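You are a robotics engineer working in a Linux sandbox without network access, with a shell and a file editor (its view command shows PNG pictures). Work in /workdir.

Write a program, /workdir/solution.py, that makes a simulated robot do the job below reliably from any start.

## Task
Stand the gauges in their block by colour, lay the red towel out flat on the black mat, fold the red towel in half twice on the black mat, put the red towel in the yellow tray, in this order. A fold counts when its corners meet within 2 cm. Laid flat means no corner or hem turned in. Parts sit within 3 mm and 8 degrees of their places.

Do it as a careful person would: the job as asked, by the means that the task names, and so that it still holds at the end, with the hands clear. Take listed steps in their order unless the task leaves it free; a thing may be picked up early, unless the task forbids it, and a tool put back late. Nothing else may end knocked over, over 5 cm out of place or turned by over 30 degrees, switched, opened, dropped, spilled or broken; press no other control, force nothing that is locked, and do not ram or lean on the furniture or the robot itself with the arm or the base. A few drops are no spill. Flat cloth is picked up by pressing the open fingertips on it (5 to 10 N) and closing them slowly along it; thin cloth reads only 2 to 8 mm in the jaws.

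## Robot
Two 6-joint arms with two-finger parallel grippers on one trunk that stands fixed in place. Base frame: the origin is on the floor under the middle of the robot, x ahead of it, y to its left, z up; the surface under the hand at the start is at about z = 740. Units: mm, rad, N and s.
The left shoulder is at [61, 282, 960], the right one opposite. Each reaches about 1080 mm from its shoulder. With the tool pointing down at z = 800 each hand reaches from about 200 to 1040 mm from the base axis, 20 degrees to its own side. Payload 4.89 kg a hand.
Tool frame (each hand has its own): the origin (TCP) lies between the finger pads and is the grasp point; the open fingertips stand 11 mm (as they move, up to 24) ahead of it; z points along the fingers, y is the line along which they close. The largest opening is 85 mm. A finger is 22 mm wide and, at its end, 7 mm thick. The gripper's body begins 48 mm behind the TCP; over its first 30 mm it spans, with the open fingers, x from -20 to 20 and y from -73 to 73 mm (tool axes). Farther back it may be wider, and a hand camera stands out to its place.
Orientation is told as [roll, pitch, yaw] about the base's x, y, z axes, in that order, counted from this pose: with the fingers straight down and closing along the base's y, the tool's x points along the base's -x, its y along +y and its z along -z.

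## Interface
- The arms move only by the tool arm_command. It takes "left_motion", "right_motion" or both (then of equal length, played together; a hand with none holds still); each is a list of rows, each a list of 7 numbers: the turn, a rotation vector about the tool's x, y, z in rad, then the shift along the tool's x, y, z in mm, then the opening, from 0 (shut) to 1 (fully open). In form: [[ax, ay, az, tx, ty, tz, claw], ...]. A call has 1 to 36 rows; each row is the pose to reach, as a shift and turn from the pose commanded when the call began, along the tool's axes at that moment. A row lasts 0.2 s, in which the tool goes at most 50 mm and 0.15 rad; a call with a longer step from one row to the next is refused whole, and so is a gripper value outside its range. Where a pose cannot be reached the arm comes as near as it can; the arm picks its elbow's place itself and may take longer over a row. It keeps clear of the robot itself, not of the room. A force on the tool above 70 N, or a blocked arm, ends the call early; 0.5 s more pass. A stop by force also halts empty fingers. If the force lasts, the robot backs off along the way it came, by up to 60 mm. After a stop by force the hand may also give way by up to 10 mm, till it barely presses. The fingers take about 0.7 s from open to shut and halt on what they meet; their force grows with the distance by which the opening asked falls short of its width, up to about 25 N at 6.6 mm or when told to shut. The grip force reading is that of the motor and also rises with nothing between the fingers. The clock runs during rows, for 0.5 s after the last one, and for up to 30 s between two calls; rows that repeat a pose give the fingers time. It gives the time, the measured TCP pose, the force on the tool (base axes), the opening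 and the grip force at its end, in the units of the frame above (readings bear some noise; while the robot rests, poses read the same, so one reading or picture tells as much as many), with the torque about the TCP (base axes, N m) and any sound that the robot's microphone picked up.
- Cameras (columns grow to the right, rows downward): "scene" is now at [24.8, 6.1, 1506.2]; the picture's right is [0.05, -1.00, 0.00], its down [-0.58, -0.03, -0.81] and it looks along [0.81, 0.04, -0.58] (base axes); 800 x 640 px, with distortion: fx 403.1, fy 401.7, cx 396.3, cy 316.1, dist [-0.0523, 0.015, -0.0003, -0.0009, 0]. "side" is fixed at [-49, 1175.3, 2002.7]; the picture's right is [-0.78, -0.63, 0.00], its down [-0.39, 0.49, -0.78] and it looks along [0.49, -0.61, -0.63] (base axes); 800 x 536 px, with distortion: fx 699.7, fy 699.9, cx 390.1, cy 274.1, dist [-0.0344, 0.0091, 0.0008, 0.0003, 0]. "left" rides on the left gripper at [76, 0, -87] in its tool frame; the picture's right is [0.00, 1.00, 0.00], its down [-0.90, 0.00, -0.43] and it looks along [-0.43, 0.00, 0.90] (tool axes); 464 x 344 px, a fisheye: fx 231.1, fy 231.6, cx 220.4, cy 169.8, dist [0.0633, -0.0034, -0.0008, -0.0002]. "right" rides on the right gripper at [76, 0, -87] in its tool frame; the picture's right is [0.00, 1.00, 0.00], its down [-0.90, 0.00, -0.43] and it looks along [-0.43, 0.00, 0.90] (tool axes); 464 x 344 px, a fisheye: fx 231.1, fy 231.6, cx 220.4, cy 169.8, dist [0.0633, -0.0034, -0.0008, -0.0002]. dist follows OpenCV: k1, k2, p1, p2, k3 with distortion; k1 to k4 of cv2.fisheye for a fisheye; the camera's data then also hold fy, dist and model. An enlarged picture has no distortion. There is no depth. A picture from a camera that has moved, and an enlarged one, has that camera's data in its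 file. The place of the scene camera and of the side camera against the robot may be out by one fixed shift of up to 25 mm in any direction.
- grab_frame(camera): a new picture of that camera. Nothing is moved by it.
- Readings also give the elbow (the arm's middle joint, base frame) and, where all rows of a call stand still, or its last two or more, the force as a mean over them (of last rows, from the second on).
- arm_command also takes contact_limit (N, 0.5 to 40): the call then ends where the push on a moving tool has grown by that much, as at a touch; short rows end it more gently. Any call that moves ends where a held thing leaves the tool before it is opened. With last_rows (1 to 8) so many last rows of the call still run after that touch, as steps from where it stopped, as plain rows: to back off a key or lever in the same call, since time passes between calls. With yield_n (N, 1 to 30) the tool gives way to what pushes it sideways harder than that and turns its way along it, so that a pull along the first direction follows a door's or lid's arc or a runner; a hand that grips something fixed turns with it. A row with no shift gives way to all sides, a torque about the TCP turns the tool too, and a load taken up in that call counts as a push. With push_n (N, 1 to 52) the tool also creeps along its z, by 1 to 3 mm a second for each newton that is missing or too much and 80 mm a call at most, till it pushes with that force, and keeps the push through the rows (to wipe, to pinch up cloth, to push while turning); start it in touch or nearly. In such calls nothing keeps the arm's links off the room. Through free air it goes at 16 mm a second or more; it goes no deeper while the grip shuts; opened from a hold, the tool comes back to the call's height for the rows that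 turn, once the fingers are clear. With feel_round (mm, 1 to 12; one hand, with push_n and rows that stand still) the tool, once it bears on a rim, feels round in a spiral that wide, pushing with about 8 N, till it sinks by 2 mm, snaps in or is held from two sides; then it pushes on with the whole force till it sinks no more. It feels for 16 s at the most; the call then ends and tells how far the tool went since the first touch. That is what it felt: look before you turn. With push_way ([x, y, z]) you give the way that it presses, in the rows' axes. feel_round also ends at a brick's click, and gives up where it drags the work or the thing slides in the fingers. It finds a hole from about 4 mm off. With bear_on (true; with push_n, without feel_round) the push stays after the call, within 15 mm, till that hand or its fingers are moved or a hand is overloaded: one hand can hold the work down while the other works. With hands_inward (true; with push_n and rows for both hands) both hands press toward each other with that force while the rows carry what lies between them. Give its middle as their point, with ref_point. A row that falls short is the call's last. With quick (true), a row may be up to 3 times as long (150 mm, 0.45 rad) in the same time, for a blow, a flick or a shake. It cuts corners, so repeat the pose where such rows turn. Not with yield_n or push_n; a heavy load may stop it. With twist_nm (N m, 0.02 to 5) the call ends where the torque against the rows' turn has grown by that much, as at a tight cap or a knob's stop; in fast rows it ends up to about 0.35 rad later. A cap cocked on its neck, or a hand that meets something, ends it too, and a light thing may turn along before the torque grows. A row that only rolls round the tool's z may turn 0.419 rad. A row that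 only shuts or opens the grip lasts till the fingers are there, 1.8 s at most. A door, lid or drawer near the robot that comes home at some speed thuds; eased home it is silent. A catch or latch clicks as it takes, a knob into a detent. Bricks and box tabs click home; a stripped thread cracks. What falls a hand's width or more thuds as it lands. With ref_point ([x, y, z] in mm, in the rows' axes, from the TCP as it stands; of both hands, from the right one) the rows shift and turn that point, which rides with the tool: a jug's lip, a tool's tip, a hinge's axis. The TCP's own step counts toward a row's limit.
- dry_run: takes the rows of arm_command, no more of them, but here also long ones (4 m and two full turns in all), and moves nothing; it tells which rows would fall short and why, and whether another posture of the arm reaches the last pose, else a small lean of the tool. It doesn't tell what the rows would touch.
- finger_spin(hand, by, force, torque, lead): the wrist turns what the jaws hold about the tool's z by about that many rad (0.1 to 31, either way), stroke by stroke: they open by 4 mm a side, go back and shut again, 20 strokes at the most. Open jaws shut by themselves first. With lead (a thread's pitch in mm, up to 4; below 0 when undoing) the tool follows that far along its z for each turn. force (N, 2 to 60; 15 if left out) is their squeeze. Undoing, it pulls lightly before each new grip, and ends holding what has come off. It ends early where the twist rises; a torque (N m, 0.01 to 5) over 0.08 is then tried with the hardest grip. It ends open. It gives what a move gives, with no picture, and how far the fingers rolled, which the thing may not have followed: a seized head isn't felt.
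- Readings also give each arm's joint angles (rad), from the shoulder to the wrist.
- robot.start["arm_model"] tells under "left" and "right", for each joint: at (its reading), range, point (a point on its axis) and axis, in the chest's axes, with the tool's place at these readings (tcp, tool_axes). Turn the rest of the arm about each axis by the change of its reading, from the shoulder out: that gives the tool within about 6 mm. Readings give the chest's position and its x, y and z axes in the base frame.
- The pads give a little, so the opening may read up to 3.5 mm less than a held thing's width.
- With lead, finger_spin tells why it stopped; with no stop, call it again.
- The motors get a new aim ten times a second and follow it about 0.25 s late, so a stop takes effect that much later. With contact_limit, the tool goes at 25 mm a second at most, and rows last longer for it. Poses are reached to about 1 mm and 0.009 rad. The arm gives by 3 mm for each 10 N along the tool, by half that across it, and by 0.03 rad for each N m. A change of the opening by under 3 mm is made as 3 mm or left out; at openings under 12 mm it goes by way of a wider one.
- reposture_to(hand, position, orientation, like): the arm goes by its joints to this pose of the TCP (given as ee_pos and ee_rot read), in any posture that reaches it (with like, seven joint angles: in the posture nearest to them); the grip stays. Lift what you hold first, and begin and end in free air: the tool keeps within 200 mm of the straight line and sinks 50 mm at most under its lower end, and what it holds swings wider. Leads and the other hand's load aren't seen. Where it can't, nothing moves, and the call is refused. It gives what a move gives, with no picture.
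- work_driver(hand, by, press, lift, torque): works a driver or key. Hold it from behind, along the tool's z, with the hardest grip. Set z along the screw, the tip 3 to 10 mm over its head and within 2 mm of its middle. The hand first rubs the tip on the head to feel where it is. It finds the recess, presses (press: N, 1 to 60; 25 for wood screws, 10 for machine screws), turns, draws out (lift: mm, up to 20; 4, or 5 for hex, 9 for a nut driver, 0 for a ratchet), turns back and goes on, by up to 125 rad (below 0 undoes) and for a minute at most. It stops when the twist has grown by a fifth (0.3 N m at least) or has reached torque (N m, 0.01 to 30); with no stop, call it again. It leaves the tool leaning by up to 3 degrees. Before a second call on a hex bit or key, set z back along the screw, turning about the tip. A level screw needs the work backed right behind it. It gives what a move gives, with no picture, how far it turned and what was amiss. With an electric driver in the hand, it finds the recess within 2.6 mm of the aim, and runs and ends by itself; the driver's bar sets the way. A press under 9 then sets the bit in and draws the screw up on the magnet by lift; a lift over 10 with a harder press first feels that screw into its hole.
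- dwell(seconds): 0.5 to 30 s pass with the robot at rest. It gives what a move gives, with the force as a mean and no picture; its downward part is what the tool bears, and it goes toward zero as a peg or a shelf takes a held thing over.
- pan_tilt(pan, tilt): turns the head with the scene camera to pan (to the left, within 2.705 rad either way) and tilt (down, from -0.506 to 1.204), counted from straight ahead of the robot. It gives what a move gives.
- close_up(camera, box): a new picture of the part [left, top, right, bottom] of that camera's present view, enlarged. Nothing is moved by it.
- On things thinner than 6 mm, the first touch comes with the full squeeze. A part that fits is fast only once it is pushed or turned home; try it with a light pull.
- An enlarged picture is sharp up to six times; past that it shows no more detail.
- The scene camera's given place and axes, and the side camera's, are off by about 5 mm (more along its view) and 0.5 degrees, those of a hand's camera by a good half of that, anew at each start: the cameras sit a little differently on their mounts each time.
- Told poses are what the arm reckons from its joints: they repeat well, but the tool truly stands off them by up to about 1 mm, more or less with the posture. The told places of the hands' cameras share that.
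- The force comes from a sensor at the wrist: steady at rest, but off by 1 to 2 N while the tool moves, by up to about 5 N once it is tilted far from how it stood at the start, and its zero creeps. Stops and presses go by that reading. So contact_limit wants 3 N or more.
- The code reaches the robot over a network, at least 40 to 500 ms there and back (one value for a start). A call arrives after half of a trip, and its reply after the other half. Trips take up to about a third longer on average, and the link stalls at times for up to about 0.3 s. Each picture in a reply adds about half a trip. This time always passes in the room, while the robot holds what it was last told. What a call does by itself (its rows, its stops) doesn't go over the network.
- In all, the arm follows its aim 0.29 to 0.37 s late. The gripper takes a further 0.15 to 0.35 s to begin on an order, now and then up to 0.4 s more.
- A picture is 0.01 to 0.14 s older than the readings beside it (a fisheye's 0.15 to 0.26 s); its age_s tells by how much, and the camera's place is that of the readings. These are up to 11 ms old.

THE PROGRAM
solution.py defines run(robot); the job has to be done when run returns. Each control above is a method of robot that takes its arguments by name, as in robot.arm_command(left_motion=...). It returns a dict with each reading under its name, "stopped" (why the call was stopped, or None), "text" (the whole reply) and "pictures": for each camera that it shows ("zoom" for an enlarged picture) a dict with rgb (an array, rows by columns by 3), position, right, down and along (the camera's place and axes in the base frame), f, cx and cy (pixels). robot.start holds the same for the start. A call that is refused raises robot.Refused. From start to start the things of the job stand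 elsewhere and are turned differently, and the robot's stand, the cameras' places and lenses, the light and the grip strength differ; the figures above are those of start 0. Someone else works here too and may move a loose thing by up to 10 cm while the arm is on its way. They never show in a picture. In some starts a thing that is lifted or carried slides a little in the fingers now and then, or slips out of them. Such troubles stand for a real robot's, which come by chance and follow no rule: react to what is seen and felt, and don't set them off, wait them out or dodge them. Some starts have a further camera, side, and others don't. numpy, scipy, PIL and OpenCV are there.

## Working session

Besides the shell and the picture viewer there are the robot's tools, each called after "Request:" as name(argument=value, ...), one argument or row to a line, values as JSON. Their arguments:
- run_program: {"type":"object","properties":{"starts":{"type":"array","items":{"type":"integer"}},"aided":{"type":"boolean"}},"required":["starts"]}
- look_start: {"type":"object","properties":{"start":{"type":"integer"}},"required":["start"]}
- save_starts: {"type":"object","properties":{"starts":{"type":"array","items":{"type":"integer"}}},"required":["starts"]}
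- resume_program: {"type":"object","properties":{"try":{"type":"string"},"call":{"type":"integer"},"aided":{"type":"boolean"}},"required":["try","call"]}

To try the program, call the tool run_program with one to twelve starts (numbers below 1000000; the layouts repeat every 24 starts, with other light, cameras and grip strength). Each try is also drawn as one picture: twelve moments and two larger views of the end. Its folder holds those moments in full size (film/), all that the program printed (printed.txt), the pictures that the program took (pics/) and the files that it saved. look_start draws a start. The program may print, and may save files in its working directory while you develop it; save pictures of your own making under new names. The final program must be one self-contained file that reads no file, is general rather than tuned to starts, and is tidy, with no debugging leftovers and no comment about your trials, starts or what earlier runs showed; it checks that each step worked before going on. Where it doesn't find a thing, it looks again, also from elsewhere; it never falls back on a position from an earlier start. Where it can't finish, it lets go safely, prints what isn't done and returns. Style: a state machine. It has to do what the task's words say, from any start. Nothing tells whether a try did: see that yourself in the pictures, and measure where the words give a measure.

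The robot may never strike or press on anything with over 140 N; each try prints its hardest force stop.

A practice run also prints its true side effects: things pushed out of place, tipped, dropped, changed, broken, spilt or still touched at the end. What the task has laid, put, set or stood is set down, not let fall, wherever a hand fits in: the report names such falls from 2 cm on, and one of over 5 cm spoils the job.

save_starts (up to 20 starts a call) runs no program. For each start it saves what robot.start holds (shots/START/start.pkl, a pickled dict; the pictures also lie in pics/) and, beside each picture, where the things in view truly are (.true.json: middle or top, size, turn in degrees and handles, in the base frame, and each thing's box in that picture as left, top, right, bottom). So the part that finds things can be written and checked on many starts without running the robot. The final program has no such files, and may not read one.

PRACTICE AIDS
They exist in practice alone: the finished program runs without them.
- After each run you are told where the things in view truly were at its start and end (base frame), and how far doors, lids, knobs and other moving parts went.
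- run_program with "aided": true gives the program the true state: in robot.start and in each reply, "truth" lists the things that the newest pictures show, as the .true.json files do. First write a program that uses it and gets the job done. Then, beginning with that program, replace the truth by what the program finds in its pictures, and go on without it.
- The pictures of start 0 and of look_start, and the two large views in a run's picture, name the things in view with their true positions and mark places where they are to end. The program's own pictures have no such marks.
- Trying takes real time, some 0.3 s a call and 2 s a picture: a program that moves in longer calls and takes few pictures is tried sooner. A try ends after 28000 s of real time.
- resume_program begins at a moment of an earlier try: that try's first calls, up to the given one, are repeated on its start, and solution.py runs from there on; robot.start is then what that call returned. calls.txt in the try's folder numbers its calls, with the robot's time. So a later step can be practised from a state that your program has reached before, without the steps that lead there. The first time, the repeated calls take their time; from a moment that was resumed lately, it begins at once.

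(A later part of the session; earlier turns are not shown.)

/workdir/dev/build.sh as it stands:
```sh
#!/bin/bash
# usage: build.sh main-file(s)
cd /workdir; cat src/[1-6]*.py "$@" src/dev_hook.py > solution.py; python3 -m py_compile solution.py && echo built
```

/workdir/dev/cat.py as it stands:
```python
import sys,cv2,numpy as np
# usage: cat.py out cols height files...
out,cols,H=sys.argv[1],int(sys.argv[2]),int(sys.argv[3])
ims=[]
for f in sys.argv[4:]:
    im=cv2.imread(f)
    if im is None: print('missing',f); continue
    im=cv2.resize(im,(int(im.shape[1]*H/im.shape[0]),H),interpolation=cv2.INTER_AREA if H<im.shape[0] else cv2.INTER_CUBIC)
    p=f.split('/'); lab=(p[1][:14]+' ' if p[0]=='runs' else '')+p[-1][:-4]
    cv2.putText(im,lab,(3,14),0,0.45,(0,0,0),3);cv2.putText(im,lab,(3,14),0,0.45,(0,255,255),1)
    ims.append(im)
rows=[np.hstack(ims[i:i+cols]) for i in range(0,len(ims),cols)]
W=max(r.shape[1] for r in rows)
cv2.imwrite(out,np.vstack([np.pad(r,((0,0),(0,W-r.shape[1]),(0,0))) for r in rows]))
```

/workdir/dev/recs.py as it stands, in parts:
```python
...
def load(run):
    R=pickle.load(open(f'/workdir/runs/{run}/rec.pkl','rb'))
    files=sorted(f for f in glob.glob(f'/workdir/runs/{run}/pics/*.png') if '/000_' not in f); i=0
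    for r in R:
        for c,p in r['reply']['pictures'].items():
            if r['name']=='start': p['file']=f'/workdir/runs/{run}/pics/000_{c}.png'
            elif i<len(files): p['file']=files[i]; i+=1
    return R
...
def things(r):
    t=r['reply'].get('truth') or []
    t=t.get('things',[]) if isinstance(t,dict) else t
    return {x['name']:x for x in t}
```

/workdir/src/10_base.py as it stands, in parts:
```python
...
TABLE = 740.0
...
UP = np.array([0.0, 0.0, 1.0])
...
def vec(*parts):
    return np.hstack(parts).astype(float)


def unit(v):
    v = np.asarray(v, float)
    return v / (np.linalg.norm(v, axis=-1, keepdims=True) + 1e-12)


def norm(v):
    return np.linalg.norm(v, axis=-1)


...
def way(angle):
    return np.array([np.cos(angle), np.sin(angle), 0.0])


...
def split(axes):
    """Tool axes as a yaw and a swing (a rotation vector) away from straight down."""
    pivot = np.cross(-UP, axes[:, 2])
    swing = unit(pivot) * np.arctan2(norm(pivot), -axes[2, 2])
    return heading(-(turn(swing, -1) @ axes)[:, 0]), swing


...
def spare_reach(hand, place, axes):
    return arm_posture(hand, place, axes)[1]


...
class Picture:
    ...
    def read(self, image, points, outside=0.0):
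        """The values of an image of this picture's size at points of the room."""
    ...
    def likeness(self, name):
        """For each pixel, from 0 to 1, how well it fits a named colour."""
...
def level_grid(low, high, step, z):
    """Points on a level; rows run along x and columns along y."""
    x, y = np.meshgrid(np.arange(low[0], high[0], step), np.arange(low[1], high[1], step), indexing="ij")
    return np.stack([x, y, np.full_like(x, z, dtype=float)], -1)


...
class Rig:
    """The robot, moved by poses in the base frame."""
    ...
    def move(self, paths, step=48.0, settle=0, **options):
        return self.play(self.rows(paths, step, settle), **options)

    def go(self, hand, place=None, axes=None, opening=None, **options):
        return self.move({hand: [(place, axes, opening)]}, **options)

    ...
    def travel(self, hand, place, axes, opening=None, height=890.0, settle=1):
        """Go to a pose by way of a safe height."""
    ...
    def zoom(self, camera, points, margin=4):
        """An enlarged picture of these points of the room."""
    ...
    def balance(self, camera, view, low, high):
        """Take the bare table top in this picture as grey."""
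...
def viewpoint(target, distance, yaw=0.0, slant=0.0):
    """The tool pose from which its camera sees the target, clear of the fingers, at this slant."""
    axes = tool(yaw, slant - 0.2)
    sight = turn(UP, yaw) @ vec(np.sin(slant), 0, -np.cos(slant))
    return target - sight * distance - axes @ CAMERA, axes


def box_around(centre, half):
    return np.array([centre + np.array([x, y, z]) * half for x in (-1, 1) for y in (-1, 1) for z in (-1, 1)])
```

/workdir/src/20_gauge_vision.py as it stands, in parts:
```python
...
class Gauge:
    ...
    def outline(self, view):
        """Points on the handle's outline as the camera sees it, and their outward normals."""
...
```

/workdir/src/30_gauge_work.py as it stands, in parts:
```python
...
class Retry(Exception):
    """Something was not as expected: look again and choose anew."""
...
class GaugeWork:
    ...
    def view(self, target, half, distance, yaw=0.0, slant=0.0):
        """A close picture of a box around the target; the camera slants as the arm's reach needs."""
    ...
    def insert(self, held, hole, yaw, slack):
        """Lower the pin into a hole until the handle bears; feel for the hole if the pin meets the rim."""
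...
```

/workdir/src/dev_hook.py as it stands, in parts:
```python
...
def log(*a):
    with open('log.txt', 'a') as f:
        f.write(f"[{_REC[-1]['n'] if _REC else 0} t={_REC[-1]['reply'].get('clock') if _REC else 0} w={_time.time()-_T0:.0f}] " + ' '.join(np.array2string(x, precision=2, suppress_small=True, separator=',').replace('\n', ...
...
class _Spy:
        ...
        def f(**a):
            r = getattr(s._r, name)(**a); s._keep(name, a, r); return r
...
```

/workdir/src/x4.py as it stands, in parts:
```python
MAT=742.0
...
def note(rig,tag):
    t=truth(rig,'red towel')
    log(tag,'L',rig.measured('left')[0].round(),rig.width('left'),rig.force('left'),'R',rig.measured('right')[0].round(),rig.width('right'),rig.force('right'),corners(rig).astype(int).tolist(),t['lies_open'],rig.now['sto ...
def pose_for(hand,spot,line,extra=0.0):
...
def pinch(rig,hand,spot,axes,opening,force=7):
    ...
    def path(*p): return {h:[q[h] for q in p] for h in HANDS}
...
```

Request:
run_program(
  starts=[0,2,7,8,9,10,12,14],
  aided=true,
)

```text
start 0: the program ran to its end; ended at 86 s after 34 calls; force stops 0; side effects: none; picture: runs/007_start0/film.png
truly, at the start (base frame, mm): red pin gauge middle [699.0, 373.0, 751.0], turned -89.0 degrees; orange pin gauge middle [831.0, 287.0, 751.0], turned 4.0 degrees; yellow pin gauge middle [700.0, 322.0, 770.0], turned -101.0 degrees; green pin gauge middle [691.0, 480.0, 770.0], turned 111.0 degrees; blue pin gauge middle [637.0, 313.0, 770.0], turned -44.0 degrees; black pin gauge middle [809.0, 382.0, 774.0], turned -92.0 degrees; red towel middle [695.0, -354.0, 760.0], its own corners [[702.0, -393.0, 743.0], [715.0, -438.0, 763.0], [728.0, -441.0, 770.0], [660.0, -225.0, 741.0]], 26%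 lying open; black mat top [850.0, 30.0, 742.0], turned -90.0 degrees; towel tray top [999.0, -385.0, 744.0], turned -90.0 degrees; grey drip stand middle [782.0, 383.0, 752.0], turned -92.0 degrees; yellow tray middle [999.0, -385.0, 755.0], turned -90.0 degrees
truly, at the end (base frame, mm): red pin gauge middle [699.0, 373.0, 751.0], turned -89.0 degrees; orange pin gauge middle [831.0, 287.0, 751.0], turned 4.0 degrees; yellow pin gauge middle [700.0, 322.0, 770.0], turned -101.0 degrees; green pin gauge middle [691.0, 480.0, 770.0], turned 111.0 degrees; blue pin gauge middle [637.0, 313.0, 770.0], turned -44.0 degrees; black pin gauge middle [809.0, 382.0, 774.0], turned -92.0 degrees; red towel middle [769.0, -93.0, 753.0], its own corners [[673.0, -191.0, 746.0], [720.0, 49.0, 747.0], [711.0, -199.0, 754.0], [932.0, -88.0, 760.0]], 35% lying open; black mat top [850.0, 30.0, 742.0], turned -90.0 degrees; towel tray top [999.0, -385.0, 744.0], turned -90.0 degrees

start 2: the program ran to its end; ended at 82 s after 34 calls; force stops 0; side effects: none; picture: runs/007_start2/film.png
truly, at the start (base frame, mm): red pin gauge middle [686.0, 348.0, 750.0], turned -44.0 degrees; orange pin gauge middle [807.0, 320.0, 774.0], turned -90.0 degrees; yellow pin gauge middle [757.0, 279.0, 770.0], turned 15.0 degrees; green pin gauge middle [681.0, 460.0, 770.0], turned -6.0 degrees; blue pin gauge middle [682.0, 415.0, 770.0], turned -71.0 degrees; black pin gauge middle [847.0, 391.0, 770.0], turned -146.0 degrees; red towel middle [748.0, -345.0, 761.0], its own corners [[740.0, -364.0, 741.0], [728.0, -433.0, 759.0], [718.0, -407.0, 773.0], [702.0, -234.0, 741.0]], 23% lying open; black mat top [850.0, 30.0, 742.0], turned -90.0 degrees;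 towel tray top [1053.0, -366.0, 744.0], turned -70.0 degrees; grey drip stand middle [780.0, 370.0, 752.0], turned -90.0 degrees
truly, at the end (base frame, mm): red pin gauge middle [686.0, 348.0, 750.0], turned -44.0 degrees; orange pin gauge middle [807.0, 320.0, 774.0], turned -90.0 degrees; yellow pin gauge middle [757.0, 279.0, 770.0], turned 15.0 degrees; green pin gauge middle [681.0, 460.0, 770.0], turned -6.0 degrees; blue pin gauge middle [682.0, 415.0, 770.0], turned -71.0 degrees; black pin gauge middle [847.0, 391.0, 770.0], turned -146.0 degrees; red towel middle [772.0, -93.0, 754.0], its own corners [[682.0, -107.0, 771.0], [744.0, 17.0, 743.0], [750.0, -150.0, 744.0], [941.0, -101.0, 756.0]], 36% lying open; black mat top [850.0, 30.0, 742.0], turned -90.0 degrees; towel tray top [1053.0, -366.0, 744.0], turned -70.0 degrees

start 7: the program ran to its end; ended at 94 s after 34 calls; force stops 0; side effects: none; picture: runs/007_start7/film.png
truly, at the start (base frame, mm): red pin gauge middle [711.0, 364.0, 750.0], turned 174.0 degrees; orange pin gauge middle [839.0, 288.0, 770.0], turned 34.0 degrees; yellow pin gauge middle [774.0, 264.0, 770.0], turned -54.0 degrees; green pin gauge middle [895.0, 516.0, 770.0], turned 132.0 degrees; blue pin gauge middle [852.0, 534.0, 770.0], turned -100.0 degrees; black pin gauge middle [852.0, 439.0, 770.0], turned 87.0 degrees; red towel middle [723.0, -347.0, 758.0], its own corners [[727.0, -387.0, 744.0], [746.0, -439.0, 763.0], [731.0, -414.0, 763.0], [697.0, -237.0, 741.0]], 28% lying open; black mat top [850.0, 30.0, 742.0], turned -90.0 degrees; towel tray top [1066.0, -339.0, 744.0], turned -85.0 degrees
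truly, at the end (base frame, mm): red pin gauge middle [711.0, 364.0, 750.0], turned 174.0 degrees; orange pin gauge middle [839.0, 288.0, 770.0], turned 34.0 degrees; yellow pin gauge middle [774.0, 264.0, 770.0], turned -54.0 degrees; green pin gauge middle [895.0, 516.0, 770.0], turned 132.0 degrees; blue pin gauge middle [852.0, 534.0, 770.0], turned -100.0 degrees; black pin gauge middle [852.0, 439.0, 770.0], turned 87.0 degrees; red towel middle [786.0, -102.0, 751.0], its own corners [[681.0, -61.0, 756.0], [722.0, -53.0, 743.0], [742.0, -130.0, 743.0], [916.0, -93.0, 755.0]], 36% lying open; black mat top [850.0, 30.0, 742.0], turned -90.0 degrees; towel tray top [1066.0, -339.0, 744.0], turned -85.0 degrees

start 8: the program ran to its end; ended at 91 s after 33 calls; force stops 0; side effects: none; picture: runs/007_start8/film.png
truly, at the start (base frame, mm): red pin gauge middle [698.0, 376.0, 751.0], turned -87.0 degrees; orange pin gauge middle [846.0, 281.0, 770.0], turned -179.0 degrees; yellow pin gauge middle [696.0, 302.0, 751.0], turned -93.0 degrees; green pin gauge middle [922.0, 532.0, 770.0], turned -134.0 degrees; blue pin gauge middle [762.0, 490.0, 770.0], turned 135.0 degrees; black pin gauge middle [853.0, 356.0, 770.0], turned 96.0 degrees; red towel middle [717.0, -348.0, 760.0], its own corners [[722.0, -379.0, 745.0], [724.0, -434.0, 754.0], [715.0, -435.0, 756.0], [690.0, -228.0, 741.0]], 22% lying open; black mat top [850.0, 30.0, 742.0], turned -90.0 degrees; towel tray top [1060.0, -366.0, 744.0], turned -105.0 degrees; grey drip stand middle [780.0, 370.0, 752.0], turned -90.0 degrees
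truly, at the end (base frame, mm): red pin gauge middle [698.0, 376.0, 751.0], turned -87.0 degrees; orange pin gauge middle [846.0, 281.0, 770.0], turned -179.0 degrees; yellow pin gauge middle [696.0, 302.0, 751.0], turned -93.0 degrees; green pin gauge middle [922.0, 532.0, 770.0], turned -134.0 degrees; blue pin gauge middle [762.0, 490.0, 770.0], turned 135.0 degrees; black pin gauge middle [853.0, 356.0, 770.0], turned 96.0 degrees; red towel middle [909.0, 86.0, 750.0], its own corners [[835.0, 157.0, 744.0], [844.0, 244.0, 750.0], [784.0, 93.0, 743.0], [947.0, -79.0, 751.0]], 37% lying open; black mat top [850.0, 30.0, 742.0], turned -90.0 degrees; towel tray top [1060.0, -366.0, 744.0], turned -105.0 degrees

start 9: the program ran to its end; ended at 78 s after 32 calls; force stops 0; side effects: none; picture: runs/007_start9/film.png
truly, at the start (base frame, mm): red pin gauge middle [688.0, 299.0, 750.0], turned 177.0 degrees; orange pin gauge middle [807.0, 320.0, 774.0], turned -90.0 degrees; yellow pin gauge middle [660.0, 367.0, 770.0], turned 19.0 degrees; green pin gauge middle [873.0, 491.0, 770.0], turned -67.0 degrees; blue pin gauge middle [674.0, 483.0, 770.0], turned -50.0 degrees; black pin gauge middle [807.0, 370.0, 774.0], turned -90.0 degrees; red towel middle [734.0, -344.0, 759.0], its own corners [[728.0, -379.0, 741.0], [733.0, -431.0, 768.0], [730.0, -417.0, 774.0], [733.0, -235.0, 741.0]], 25% lying open; black mat top [850.0, 30.0, 742.0], turned -90.0 degrees; towel tray top [1017.0, -335.0, 744.0], turned -93.0 degrees; grey drip stand middle [780.0, 370.0, 752.0], turned -90.0 degrees
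truly, at the end (base frame, mm): red pin gauge middle [688.0, 299.0, 750.0], turned 177.0 degrees; orange pin gauge middle [807.0, 320.0, 774.0], turned -90.0 degrees; yellow pin gauge middle [660.0, 367.0, 770.0], turned 19.0 degrees; green pin gauge middle [873.0, 491.0, 770.0], turned -67.0 degrees; blue pin gauge middle [674.0, 483.0, 770.0], turned -50.0 degrees; black pin gauge middle [807.0, 370.0, 774.0], turned -90.0 degrees; red towel middle [887.0, 84.0, 748.0], its own corners [[757.0, 124.0, 743.0], [870.0, 203.0, 743.0], [740.0, 83.0, 743.0], [920.0, -72.0, 754.0]], 42% lying open; black mat top [850.0, 30.0, 742.0], turned -90.0 degrees; towel tray top [1017.0, -335.0, 744.0], turned -93.0 degrees

start 10: the program ran to its end; ended at 92 s after 34 calls; force stops 0; side effects: none; picture: runs/007_start10/film.png
truly, at the start (base frame, mm): red pin gauge middle [706.0, 391.0, 750.0], turned 174.0 degrees; orange pin gauge middle [749.0, 270.0, 770.0], turned 48.0 degrees; yellow pin gauge middle [659.0, 340.0, 770.0], turned 119.0 degrees; green pin gauge middle [842.0, 487.0, 770.0], turned -33.0 degrees; blue pin gauge middle [654.0, 406.0, 770.0], turned -48.0 degrees; black pin gauge middle [807.0, 370.0, 774.0], turned -90.0 degrees; red towel middle [736.0, -334.0, 760.0], its own corners [[733.0, -362.0, 741.0], [733.0, -417.0, 755.0], [739.0, -423.0, 752.0], [707.0, -216.0, 741.0]], 23% lying open; black mat top [850.0, 30.0, 742.0], turned -90.0 degrees; towel tray top [1054.0, -338.0, 744.0], turned -86.0 degrees; grey drip stand middle [780.0, 370.0, 752.0], turned -90.0 degrees
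truly, at the end (base frame, mm): red pin gauge middle [706.0, 391.0, 750.0], turned 174.0 degrees; orange pin gauge middle [749.0, 270.0, 770.0], turned 48.0 degrees; yellow pin gauge middle [659.0, 340.0, 770.0], turned 119.0 degrees; green pin gauge middle [842.0, 487.0, 770.0], turned -33.0 degrees; blue pin gauge middle [654.0, 406.0, 770.0], turned -48.0 degrees; black pin gauge middle [807.0, 370.0, 774.0], turned -90.0 degrees; red towel middle [771.0, -104.0, 754.0], its own corners [[676.0, -121.0, 746.0], [703.0, 22.0, 743.0], [714.0, -147.0, 749.0], [945.0, -87.0, 753.0]], 39% lying open; black mat top [850.0, 30.0, 742.0], turned -90.0 degrees; towel tray top [1054.0, -338.0, 744.0], turned -86.0 degrees

start 12: the program ran to its end; ended at 85 s after 30 calls; force stops 0; side effects: none; picture: runs/007_start12/film.png
truly, at the start (base frame, mm): red pin gauge middle [720.0, 352.0, 750.0], turned -171.0 degrees; orange pin gauge middle [835.0, 232.0, 770.0], turned -93.0 degrees; yellow pin gauge middle [740.0, 226.0, 770.0], turned 31.0 degrees; green pin gauge middle [889.0, 414.0, 770.0], turned 106.0 degrees; blue pin gauge middle [641.0, 282.0, 770.0], turned 36.0 degrees; black pin gauge middle [844.0, 316.0, 770.0], turned -160.0 degrees; red towel middle [731.0, -421.0, 760.0], its own corners [[736.0, -445.0, 741.0], [773.0, -498.0, 754.0], [716.0, -472.0, 770.0], [645.0, -348.0, 741.0]], 22% lying open; black mat top [850.0, -20.0, 742.0], turned -90.0 degrees; towel tray top [1034.0, -405.0, 744.0], turned -86.0 degrees
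truly, at the end (base frame, mm): red pin gauge middle [720.0, 352.0, 750.0], turned -171.0 degrees; orange pin gauge middle [835.0, 232.0, 770.0], turned -93.0 degrees; yellow pin gauge middle [740.0, 226.0, 770.0], turned 31.0 degrees; green pin gauge middle [889.0, 414.0, 770.0], turned 106.0 degrees; blue pin gauge middle [641.0, 282.0, 770.0], turned 36.0 degrees; black pin gauge middle [844.0, 316.0, 770.0], turned -160.0 degrees; red towel middle [824.0, -22.0, 744.0], its own corners [[938.0, 134.0, 757.0], [666.0, 140.0, 743.0], [675.0, -188.0, 744.0], [963.0, -132.0, 743.0]], 88% lying open; black mat top [850.0, -20.0, 742.0], turned -90.0 degrees; towel tray top [1034.0, -405.0, 744.0], turned -86.0 degrees

start 14: the program ran to its end; ended at 84 s after 29 calls; force stops 0; side effects: none; picture: runs/007_start14/film.png
truly, at the start (base frame, mm): red pin gauge middle [717.0, 318.0, 750.0], turned -177.0 degrees; orange pin gauge middle [807.0, 220.0, 774.0], turned -90.0 degrees; yellow pin gauge middle [670.0, 206.0, 770.0], turned -164.0 degrees; green pin gauge middle [848.0, 299.0, 770.0], turned -2.0 degrees; blue pin gauge middle [670.0, 351.0, 770.0], turned -129.0 degrees; black pin gauge middle [847.0, 239.0, 770.0], turned 3.0 degrees; red towel middle [739.0, -459.0, 759.0], its own corners [[736.0, -489.0, 741.0], [766.0, -545.0, 762.0], [738.0, -514.0, 766.0], [676.0, -359.0, 741.0]], 24% lying open; black mat top [850.0, -70.0, 742.0], turned -90.0 degrees; towel tray top [1039.0, -463.0, 744.0], turned -86.0 degrees
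truly, at the end (base frame, mm): red pin gauge middle [717.0, 318.0, 750.0], turned -177.0 degrees; orange pin gauge middle [807.0, 220.0, 774.0], turned -90.0 degrees; yellow pin gauge middle [670.0, 206.0, 770.0], turned -164.0 degrees; green pin gauge middle [848.0, 299.0, 770.0], turned -2.0 degrees; blue pin gauge middle [670.0, 351.0, 770.0], turned -129.0 degrees; black pin gauge middle [847.0, 239.0, 770.0], turned 3.0 degrees; red towel middle [891.0, -19.0, 749.0], its own corners [[754.0, 21.0, 743.0], [849.0, 56.0, 743.0], [749.0, -32.0, 743.0], [934.0, -159.0, 752.0]], 40% lying open; black mat top [850.0, -70.0, 742.0], turned -90.0 degrees; towel tray top [1039.0, -463.0, 744.0], turned -86.0 degrees
```

```bash
cd /workdir; for s in 0 12; do grep -v "gap 2[2-5]" runs/007_start$s/log.txt | cut -c1-250; done; f=""; for s in 0 8 9 12; do f="$f $(ls runs/007_start$s/pics/*zoom.png)"; done; python3 dev/cat.py /tmp/a.png 6 300 $f
```

```text
[3 t=None w=5] key 0
[7 t=19.9 w=48] pinched right L [ 480., 620.,1050.] 85.20 [ 0.1,-0.3,-0.1] R [ 665.,-246., 777.] 2.80 [ 0.2, 0.8,-0.4] [[702, -393, 743], [715, -438, 764], [729, -439, 775], [666, -241, 743]] 0.27 None
[8 t=25.6 w=69] hang L [ 480., 620.,1050.] 85.20 [0.1,0. ,0.3] R [ 720., 150.,1200.] 2.80 [-0.3, 1. , 0.4] [[719, 150, 888], [734, 167, 763], [756, 96, 922], [739, 154, 1171]] 0.14 None
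[10 t=32.3 w=91] laid L [ 480., 620.,1050.] 85.20 [0. ,0.6,0.4] R [ 760.,-270., 790.] 2.80 [0.5,0.8,0.1] [[693, -11, 763], [779, 148, 743], [760, -38, 743], [763, -263, 758]] 0.54 None
[13 t=None w=105] take 0
[17 t=48.4 w=137] pinched left L [710.,-21.,779.] 0.00 [-0.2, 0.2,-0.4] R [ 760.,-270., 790.] 2.80 [0.1,0. ,0. ] [[699, -15, 746], [777, 146, 743], [759, -38, 743], [763, -264, 757]] 0.55 None
[18 t=52.3 w=147] both up L [ 700., 134.,1091.] 0.00 [0.4,0. ,0. ] R [ 699., -76.,1091.] 2.80 [-0.3,-0.7,-0.7] [[577, -130, 810], [749, 110, 743], [734, -147, 800], [702, -71, 1056]] 0.24 None
[25 t=63.2 w=174] gap 264 L [ 700., 161.,1091.] 0.00 [ 0.5, 0. ,-0.5] R [ 699.,-103.,1090.] 2.80 [ 0.3, 0.6,-0.8] [[627, -175, 801], [748, 99, 743], [714, -156, 797], [703, -98, 1056]] 0.27 None
[26 t=64.9 w=179] gap 272 L [ 700., 165.,1091.] 0.00 [ 0.5, 0.3,-0.7] R [ 700.,-107.,1090.] 2.80 [-0.5,-0.1, 0.2] [[628, -178, 801], [747, 97, 743], [716, -161, 797], [703, -102, 1056]] 0.27 None
[27 t=66.6 w=183] gap 280 L [ 700., 169.,1091.] 0.00 [ 0.8,-0.2,-0.6] R [ 700.,-111.,1090.] 2.80 [ 0.8,-0.1,-0.7] [[630, -183, 801], [745, 93, 743], [717, -165, 797], [703, -106, 1056]] 0.27 None
[28 t=68.3 w=187] gap 288 L [ 700., 173.,1092.] 0.00 [ 0.6,-0.5,-0.3] R [ 699.,-115.,1090.] 2.80 [-0.5, 0.1,-0.4] [[629, -187, 800], [744, 90, 743], [717, -168, 797], [703, -110, 1056]] 0.27 None
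[29 t=70.0 w=193] gap 296 L [ 700., 177.,1092.] 0.00 [ 0.5,-0.8,-1. ] R [ 699.,-118.,1091.] 2.80 [-0.2, 0.1,-0.1] [[631, -194, 802], [741, 85, 743], [717, -173, 798], [703, -114, 1057]] 0.27 None
[31 t=76.9 w=218] lay L [931.,172.,769.] 0.00 [-0.8, 0.3,-0.2] R [ 929.,-111., 771.] 2.80 [-3.7, 0.6, 6. ] [[669, -190, 746], [720, 49, 747], [708, -199, 752], [943, -104, 748]] 0.34 None
[32 t=81.6 w=232] released L [930.,172.,851.] 39.70 [-1.2,-1.5,-0.3] R [ 930.,-112., 846.] 40.00 [-1.2, 0.6,-0.1] [[673, -191, 746], [720, 49, 747], [711, -199, 754], [932, -88, 760]] 0.35 None
[34 t=None w=238] end L [ 480., 618.,1052.] 85.20 [ 0.1, 0.4,-0.2] R [ 480.,-559.,1051.] 84.90 [ 0.1,-0.1,-0.1] [[673, -191, 746], [720, 49, 747], [711, -199, 754], [932, -88, 760]] 0.35 None
[3 t=None w=5] key 0
[7 t=17.6 w=44] pinched right L [ 480., 620.,1050.] 85.30 [-0.5, 0.1, 0. ] R [ 662.,-362., 777.] 2.70 [-0.9, 0.4, 0.3] [[736, -445, 741], [772, -498, 755], [715, -469, 769], [659, -355, 743]] 0.23 None
[8 t=23.5 w=62] hang L [ 480., 620.,1050.] 85.30 [-0.4,-0.5, 0.6] R [ 720.,  99.,1201.] 2.70 [-0.8, 0.3, 0.2] [[704, 44, 898], [752, 126, 772], [725, 81, 916], [741, 105, 1173]] 0.13 None
[10 t=29.7 w=86] laid L [ 480., 620.,1050.] 85.30 [-1.5,-0.7,-0.1] R [ 760.,-320., 790.] 2.70 [-0.4, 0.9, 0.5] [[653, -67, 784], [828, 88, 747], [719, -55, 745], [764, -308, 764]] 0.57 None
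[13 t=None w=103] take 0
[17 t=51.2 w=161] pinched left L [673.,-77.,781.] 2.00 [-0.2, 0.2, 0. ] R [ 760.,-320., 790.] 2.70 [-0.7, 0.7, 0.2] [[681, -61, 781], [826, 86, 748], [719, -56, 747], [764, -308, 764]] 0.53 None
[18 t=56.3 w=177] both up L [ 700.,  85.,1089.] 2.00 [-0.7, 0. , 0.3] R [ 700.,-124.,1090.] 2.70 [ 0.2, 0.3,-0.4] [[682, 86, 1090], [669, 118, 774], [698, -177, 790], [704, -116, 1056]] 0.19 None
[25 t=65.5 w=204] gap 264 L [ 699., 110.,1089.] 2.00 [-1.4,-7.7,-0.6] R [ 700.,-149.,1090.] 2.70 [0.3,8.1,0.2] [[681, 110, 1090], [705, 154, 772], [735, -164, 759], [700, -138, 1056]] 0.11 None
[27 t=71.9 w=232] lay L [929.,104.,771.] 2.00 [-3.1,-4.7, 6.4] R [ 929.,-149., 770.] 2.40 [-1.8, 5.7, 5.7] [[912, 104, 766], [665, 140, 743], [675, -188, 744], [944, -136, 745]] 0.86 None
[28 t=80.8 w=260] released L [931.,108.,846.] 40.10 [ 0.3,-0.8,-0.4] R [ 930.,-148., 846.] 40.10 [ 0. ,-0.3, 0.2] [[938, 134, 758], [666, 140, 743], [675, -188, 744], [963, -132, 743]] 0.88 None
[30 t=None w=269] end L [ 481., 620.,1051.] 85.30 [-0.5,-0.7,-0.2] R [ 482.,-559.,1052.] 85.30 [ 1. , 1.4,-0.2] [[938, 134, 757], [666, 140, 743], [675, -188, 744], [963, -132, 743]] 0.88 None
```

View /tmp/a.png

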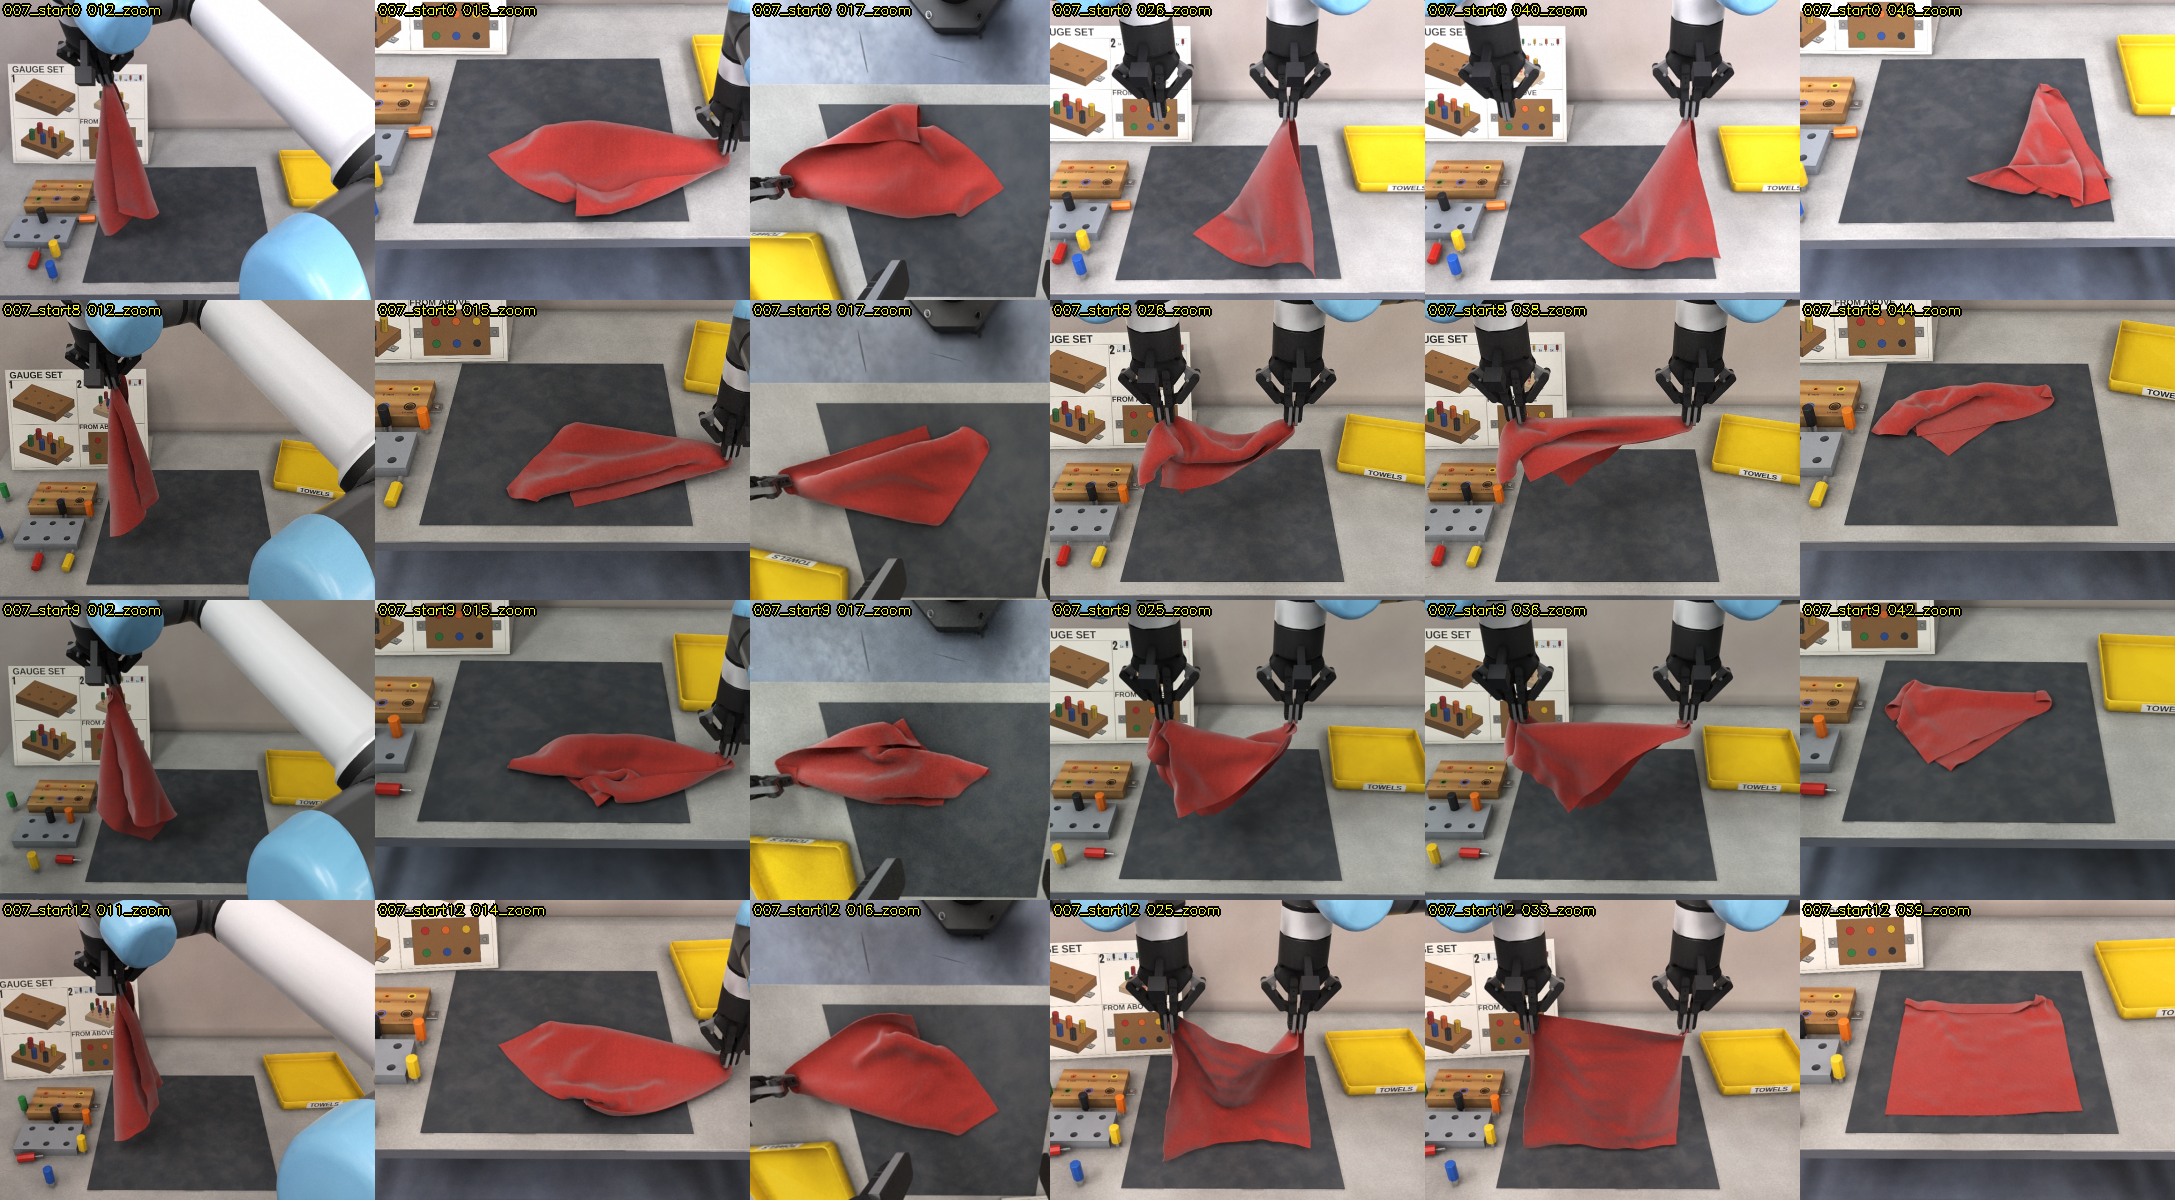

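```bash
cd /workdir; for s in 0 2 7 8 9 10 12 14; do echo "== $s $(grep -h key runs/007_start$s/log.txt | cut -d']' -f2)"; grep -hE "laid|pinched left|take" runs/007_start$s/log.txt | cut -d']' -f2- | sed -E 's/\[[ -]*[0-9.]+, *[-0-9.]+, *[-0-9.]+ *\] R/R/' | cut -c1-200; done; f=""; for s in 0 2 7 10 14 8; do f="$f $(ls runs/007_start$s/pics/*zoom.png | sed -n 3p)"; done; python3 dev/cat.py /tmp/a.png 3 464 $f; python3 - <<'E'
import sys; sys.path.insert(0,'dev'); import recs
R=recs.load('007_start0')
print(recs.things(R[14])['red towel'])
for i in (15,16): print(R[i]['reply']['text'][:700])
E
```

```text
== 0  key 0
 laid L [ 480., 620.,1050.] 85.20 [0. ,0.6,0.4] R [ 760.,-270., 790.] 2.80 [0.5,0.8,0.1] [[693, -11, 763], [779, 148, 743], [760, -38, 743], [763, -263, 758]] 0.54 None
 take 0
 pinched left L [710.,-21.,779.] 0.00 R [ 760.,-270., 790.] 2.80 [0.1,0. ,0. ] [[699, -15, 746], [777, 146, 743], [759, -38, 743], [763, -264, 757]] 0.55 None
== 2  key 0
 laid L [ 480., 620.,1049.] 85.30 [ 0.7, 0. ,-0.7] R [ 759.,-268., 789.] 2.00 [ 0. , 1.5,-0.2] [[724, -9, 747], [720, 120, 743], [806, -42, 759], [765, -262, 754]] 0.44 None
 take 2
 pinched left L [788.,-54.,778.] 0.00 R [ 759.,-268., 788.] 2.00 [-0.3, 0.9, 0.3] [[729, -19, 748], [720, 113, 743], [857, -34, 743], [765, -263, 753]] 0.45 None
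== 7  key 1
 laid L [ 480., 620.,1050.] 85.10 R [ 759.,-271., 791.] 2.00 [-0.1, 0.6, 0.1] [[640, -31, 762], [735, 84, 743], [827, -50, 743], [741, -252, 757]] 0.41 None
 take 0
 pinched left L [651.,-36.,780.] 0.00 R [ 759.,-271., 791.] 2.00 [ 0.1, 0.3,-0.6] [[633, -39, 749], [733, 82, 743], [826, -49, 743], [741, -253, 756]] 0.41 None
== 8  key 0
 laid L [ 479., 620.,1050.] 85.20 R [ 760.,-269., 790.] 2.50 [0.2,1.1,1. ] [[665, 0, 743], [696, 114, 754], [777, 1, 743], [764, -257, 764]] 0.46 None
 take 2
 pinched left L [760.,-14.,780.] 5.20 R [ 760.,-270., 790.] 2.50 [0. ,0.7,1.1] [[666, 0, 743], [700, 106, 754], [774, 1, 743], [764, -257, 763]] 0.44 None
== 9  key 0
 laid L [ 480., 620.,1050.] 85.30 R [ 761.,-270., 790.] 2.30 [-0.1, 0.8,-0.2] [[701, -11, 761], [753, 116, 743], [751, -5, 743], [740, -253, 758]] 0.38 None
 take 0
 pinched left L [719.,-24.,780.] 2.00 R [ 760.,-270., 790.] 2.30 [ 0.5, 0. ,-0.3] [[702, -21, 763], [747, 111, 743], [755, -4, 743], [740, -253, 757]] 0.39 None
== 10  key 2
 laid L [ 480., 620.,1050.] 85.30 R [ 759.,-270., 790.] 2.10 [0.5,0.3,0.3] [[690, -8, 768], [759, 150, 743], [780, -51, 743], [766, -262, 757]] 0.60 None
 take 0
 pinched left L [714.,-23.,779.] 0.00 R [ 759.,-270., 790.] 2.10 [ 0.5,-0.2, 0.3] [[694, -10, 755], [758, 149, 743], [780, -52, 743], [766, -262, 757]] 0.60 stopped in row 2 (left hand): the held thin
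== 12  key 0
 laid L [ 480., 620.,1050.] 85.30 R [ 760.,-320., 790.] 2.70 [-0.4, 0.9, 0.5] [[653, -67, 784], [828, 88, 747], [719, -55, 745], [764, -308, 764]] 0.57 None
 take 0
 pinched left L [673.,-77.,781.] 2.00 R [ 760.,-320., 790.] 2.70 [-0.7, 0.7, 0.2] [[681, -61, 781], [826, 86, 748], [719, -56, 747], [764, -308, 764]] 0.53 None
== 14  key 2
 laid L [ 480., 620.,1050.] 85.10 R [ 760.,-370., 790.] 2.50 [-0.7, 0.6,-0.1] [[731, -122, 753], [810, 11, 743], [782, -149, 748], [758, -357, 758]] 0.43 None
 take 0
 pinched left L [ 754.,-140., 780.] 2.00 R [ 760.,-370., 790.] 2.50 [-0.2, 0.9,-0.3] [[728, -129, 747], [810, -4, 743], [779, -149, 743], [758, -357, 758]] 0.43 None
{'name': 'red towel', 'centre': [752.0, -70.0, 755.0], 'corners': [[795.0, -263.0, 761.0], [779.0, 148.0, 743.0], [740.0, 118.0, 743.0], [733.0, -271.0, 766.0]], 'top_z': 786.0, 'own_corners': [[687.0, -7.0, 754.0], [779.0, 148.0, 743.0], [760.0, -38.0, 743.0], [763.0, -263.0, 757.0]], 'lies_open': 0.55}
clock: 42.0
left_ee_pos: [711.1, -21.3, 767.1]
left_ee_rot: [-0.002, 0.0, 1.03]
left_wrist_force: [0.2, -0.1, 1.4]
left_moment: [0.03, 0.12, 0.0]
left_grip_width: 36.9
left_grasp_force: 0.5
left_joint angles: [0.424, 0.93, 0.0, 1.192, 2.122, 1.571, 1.456]
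left_elbow: [368.1, 273.0, 1213.9]
right_ee_pos: [760.1, -269.8, 790.4]
right_ee_rot: [0.002, -0.002, 0.003]
right_wrist_force: [0.0, -0.2, 0.3]
right_moment: [0.07, 0.0, 0.0]
right_grip_width: 2.8
right_grasp_force: 6.1
right_joint angles: [0.023, 0.754, 0.0, 1.468, 2.224, 1.569, 0.019]
right_elbow: [350.9, -406.9, 1269.7]
left joints allow a turn about the tool's z of: [4.363, -1.571]
chest position: [0.1, 0.2, 959.9]
chest axes: [[1.0, 0
clock: 47.1
left_ee_pos: [710.7, -21.2, 767.8]
left_ee_rot: [0.0, 0.003, 1.031]
left_wrist_force: [-1.0, 2.0, 6.6]
left_mean force: [-1.44, 1.27, 7.0]
left_moment: [-0.16, 0.13, -0.01]
left_grip_width: 0.0
left_grasp_force: 17.7
left_joint angles: [0.424, 0.929, 0.0, 1.192, 2.119, 1.567, 1.456]
left_elbow: [367.1, 274.0, 1215.0]
right_ee_pos: [760.0, -269.8, 790.6]
right_ee_rot: [0.002, -0.002, 0.003]
right_wrist_force: [0.1, -0.2, 0.1]
right_mean force: [-0.11, -0.01, 0.03]
right_moment: [0.07, 0.01, -0.01]
right_grip_width: 2.8
right_grasp_force: 6.5
right_joint angles: [0.023, 0.754, 0.0, 1.468, 2.224, 1.569, 0.019]
right_elbow: [351.2, -405.9, 1270.0]
left joints allow a turn about the t
```

View /tmp/a.png

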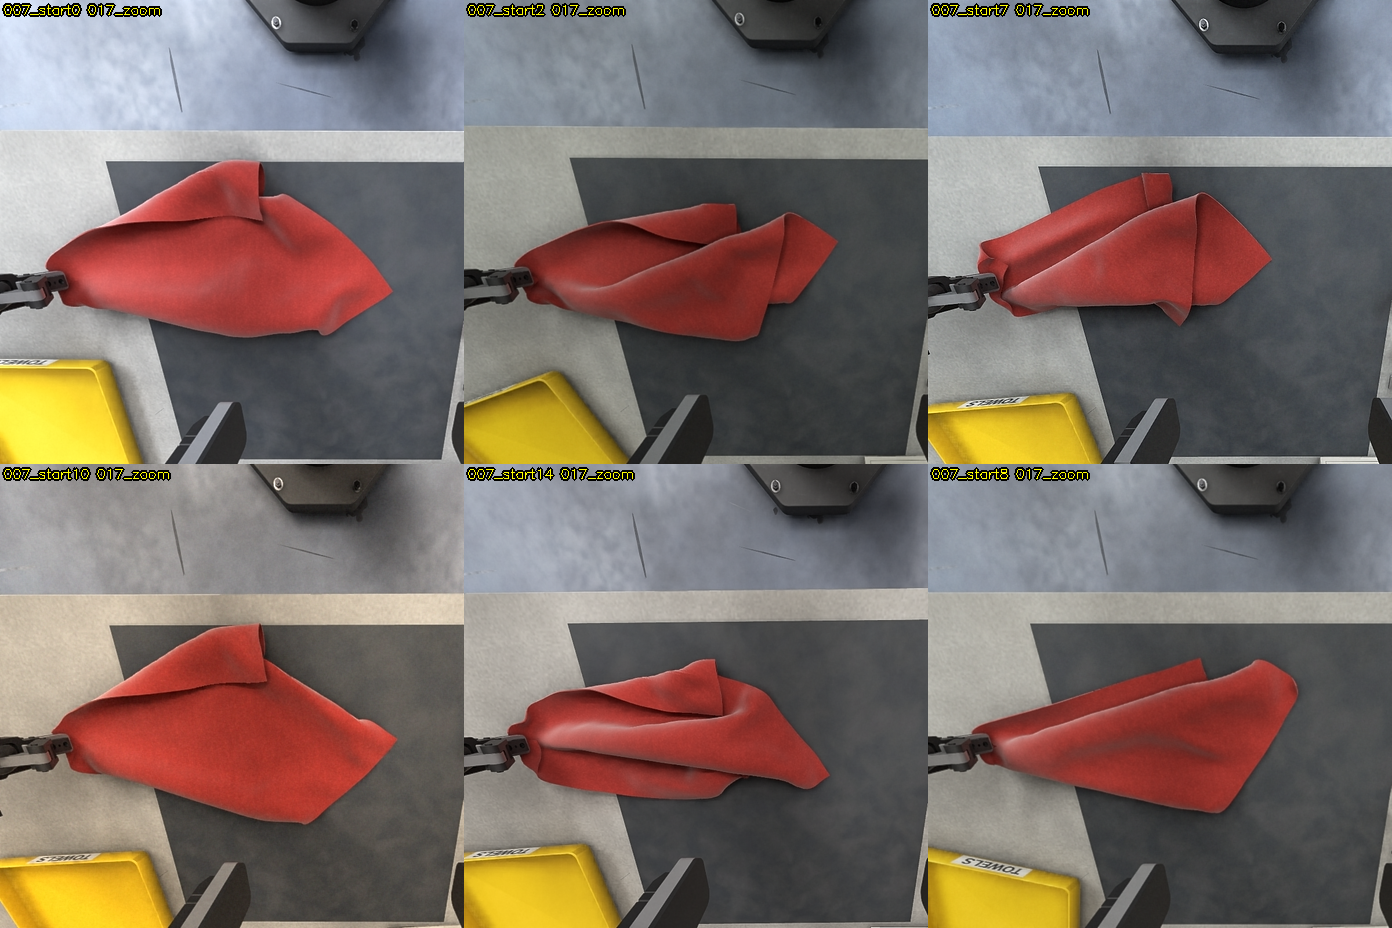

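```bash
cd /workdir
cat > src/40_towel_vision.py <<'E'


# ---------------------------------------------------------------- seeing the towel

MAT_TOP = TABLE + 2.0


class Outline:
    """The towel's silhouette on the table as a closed line of points 1 mm apart, anticlockwise."""

    def __init__(self, view, low, high, z=MAT_TOP + 1):
        self.view, self.low, self.z = view, np.array(low, float), z
        grid = level_grid(low, high, 1.0, z)
        red = (view.read(view.likeness("towel"), grid) > 0.5).astype(np.uint8)
        red = cv2.morphologyEx(red, cv2.MORPH_CLOSE, np.ones((3, 3), np.uint8))
        lines = cv2.findContours(red, cv2.RETR_EXTERNAL, cv2.CHAIN_APPROX_NONE)[0]
        line = max(lines, key=cv2.contourArea, default=None)
        self.area = 0.0 if line is None else cv2.contourArea(line)
        if self.area < 3000:
            raise Retry("the towel is not in sight")
        self.mask = cv2.drawContours(np.zeros_like(red), [line], -1, 1, -1)
        points = ndimage.gaussian_filter1d(line[:, 0, ::-1] + self.low, 1.2, axis=0, mode="wrap")
        if cv2.contourArea(points.astype(np.float32), True) < 0:
            points = points[::-1]
        run = vec(0, np.cumsum(norm(np.diff(points, axis=0))))
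        marks = np.arange(0, run[-1], 1.0)
        self.points = np.c_[np.interp(marks, run, points[:, 0]), np.interp(marks, run, points[:, 1]),
                            np.full(len(marks), z)]
        self.middle = grid[self.mask > 0].mean(0)

    def at(self, index):
        return self.points[np.asarray(index, int) % len(self.points)]

    def line(self, first, last):
        """A straight line through a stretch: a point, its direction from first to last, and the worst miss."""
        points = self.at(np.linspace(first, last, 24))
        centre = points.mean(0)
        along = np.linalg.svd(points - centre)[2][0]
        along = along * np.sign(along @ (points[-1] - points[0]))
        return centre, along, norm(np.cross(points - centre, along)).max()

    def straight_run(self, index, sense, tolerance=3.5):
        """How far the line runs straight from a point."""
        length = 20
        while length < 450 and self.line(index + sense * 6, index + sense * (length + 10))[2] < tolerance:
            length += 10
        return length

    def corners(self):
        """The places where the line turns outwards, the sharpest first."""
        index = np.arange(len(self.points))
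        before, after = self.points - self.at(index - 22), self.at(index + 22) - self.points
        bend = np.arctan2(np.cross(before, after)[:, 2], np.sum(before * after, 1))
        peaks = index[(bend > 0.6) & (bend == ndimage.maximum_filter1d(bend, 31, mode="wrap"))]
        return [Corner(self, i) for i in sorted(peaks, key=lambda i: -bend[i])]


class Corner:
    """A corner of the silhouette, with the directions of its two sides."""

    def __init__(self, outline, index):
        self.index = index
        fits = [outline.line(index + sense * 7, index + sense * 42) for sense in (1, -1)]
        (p, a, _), (q, b, _) = fits
        self.sides = np.array([a, b])
        self.angle = float(np.arccos(np.clip(a @ b, -1, 1)))
        self.inward = unit(a + b)
        meet = p + a * np.cross(q - p, b)[2] / max(np.cross(a, b)[2], 0.2)
        self.blunt = norm(meet - outline.at(index))
        self.place = meet if self.blunt < 6 else outline.at(index)
        self.runs = [outline.straight_run(index, sense) for sense in (1, -1)]
        self.flaw = abs(self.angle - np.pi / 2) / 0.25 + max(f[2] for f in fits) / 3 + self.blunt / 7
E
cat > src/x5.py <<'E'
exec(open('/workdir/src/x4.py').read().split('def run(')[0]) if False else None
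E
python3 - <<'E'
s=open('/workdir/src/x4.py').read().split('def run(')[0]
s+='''
def top(rig,centre,half,dist=430):
    for slant in np.arange(8)*0.1+0.1:
        place,axes=viewpoint(centre,dist,-0.3,slant)
        if spare_reach('left',place,axes)>8: break
    rig.travel('left',place,axes,85,settle=2)
    return rig.zoom('left',box_around(centre,np.array([half,half,0])))
def run(robot):
    rig=Rig(robot) if 'scene' in robot.start['pictures'] else None
    if rig is None:
        st=dict(robot.start); st['pictures']={c:robot.grab_frame(camera=c)['pictures'][c] for c in ('scene','left','right')}
        robot.start=st; rig=Rig(robot)
    my=-20
    v=top(rig,vec(780,my,MAT),230); rig.balance('left',v,(600,my-260),(640,my+260))
    tests=[('perp',15,36,-90),('perp',25,36,40),('perp',15,50,-90),('par',11,36,40),('par',11,50,-90),('perp',8,36,40),('par',5,40,-90)]
    for kind,inset,opening,y in tests:
        o=Outline(v,(590,my-250),(1080,my+240))
        near=o.points[(abs(o.points[:,1]-y)<10)&(o.points[:,0]<800)].mean(0)
        spot=vec(near[0]+inset,y,MAT); line=way(0) if kind=='perp' else way(np.pi/2)
        log('TEST',kind,inset,opening,near,[ (c.place.round(),round(c.flaw,2),c.runs) for c in o.corners()])
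        axes=pose_for('right',spot,line)
        pinch(rig,'right',spot,axes,opening)
        p=rig.aim['right'][0]
        rig.go('right',p+vec(10,0,45),step=20,settle=1); note(rig,'up')
        rig.zoom('scene',box_around(spot+UP*30,np.array([60,90,50])))
        rig.go('right',p+vec(-10,0,-11),step=15)
        rig.go('right',p+vec(-10,0,-20),step=4,contact_limit=4)
        rig.move({'right':[(None,None,opening*i/6) for i in range(1,7)]},settle=3)
        rig.go('right',rig.aim['right'][0]+UP*60,step=15)
        rig.travel('right',vec(600,-400,950),axes)
        v=top(rig,vec(780,my,MAT),230); note(rig,'released')
'''
open('/workdir/src/x5.py','w').write(s)
E
dev/build.sh src/x5.py; tail -4 runs/007_start12/calls.txt | cut -c1-200
```

```text
built
27 71.9 s arm_command
28 80.8 s arm_command
29 84.5 s arm_command
30 84.6 s close_up
```

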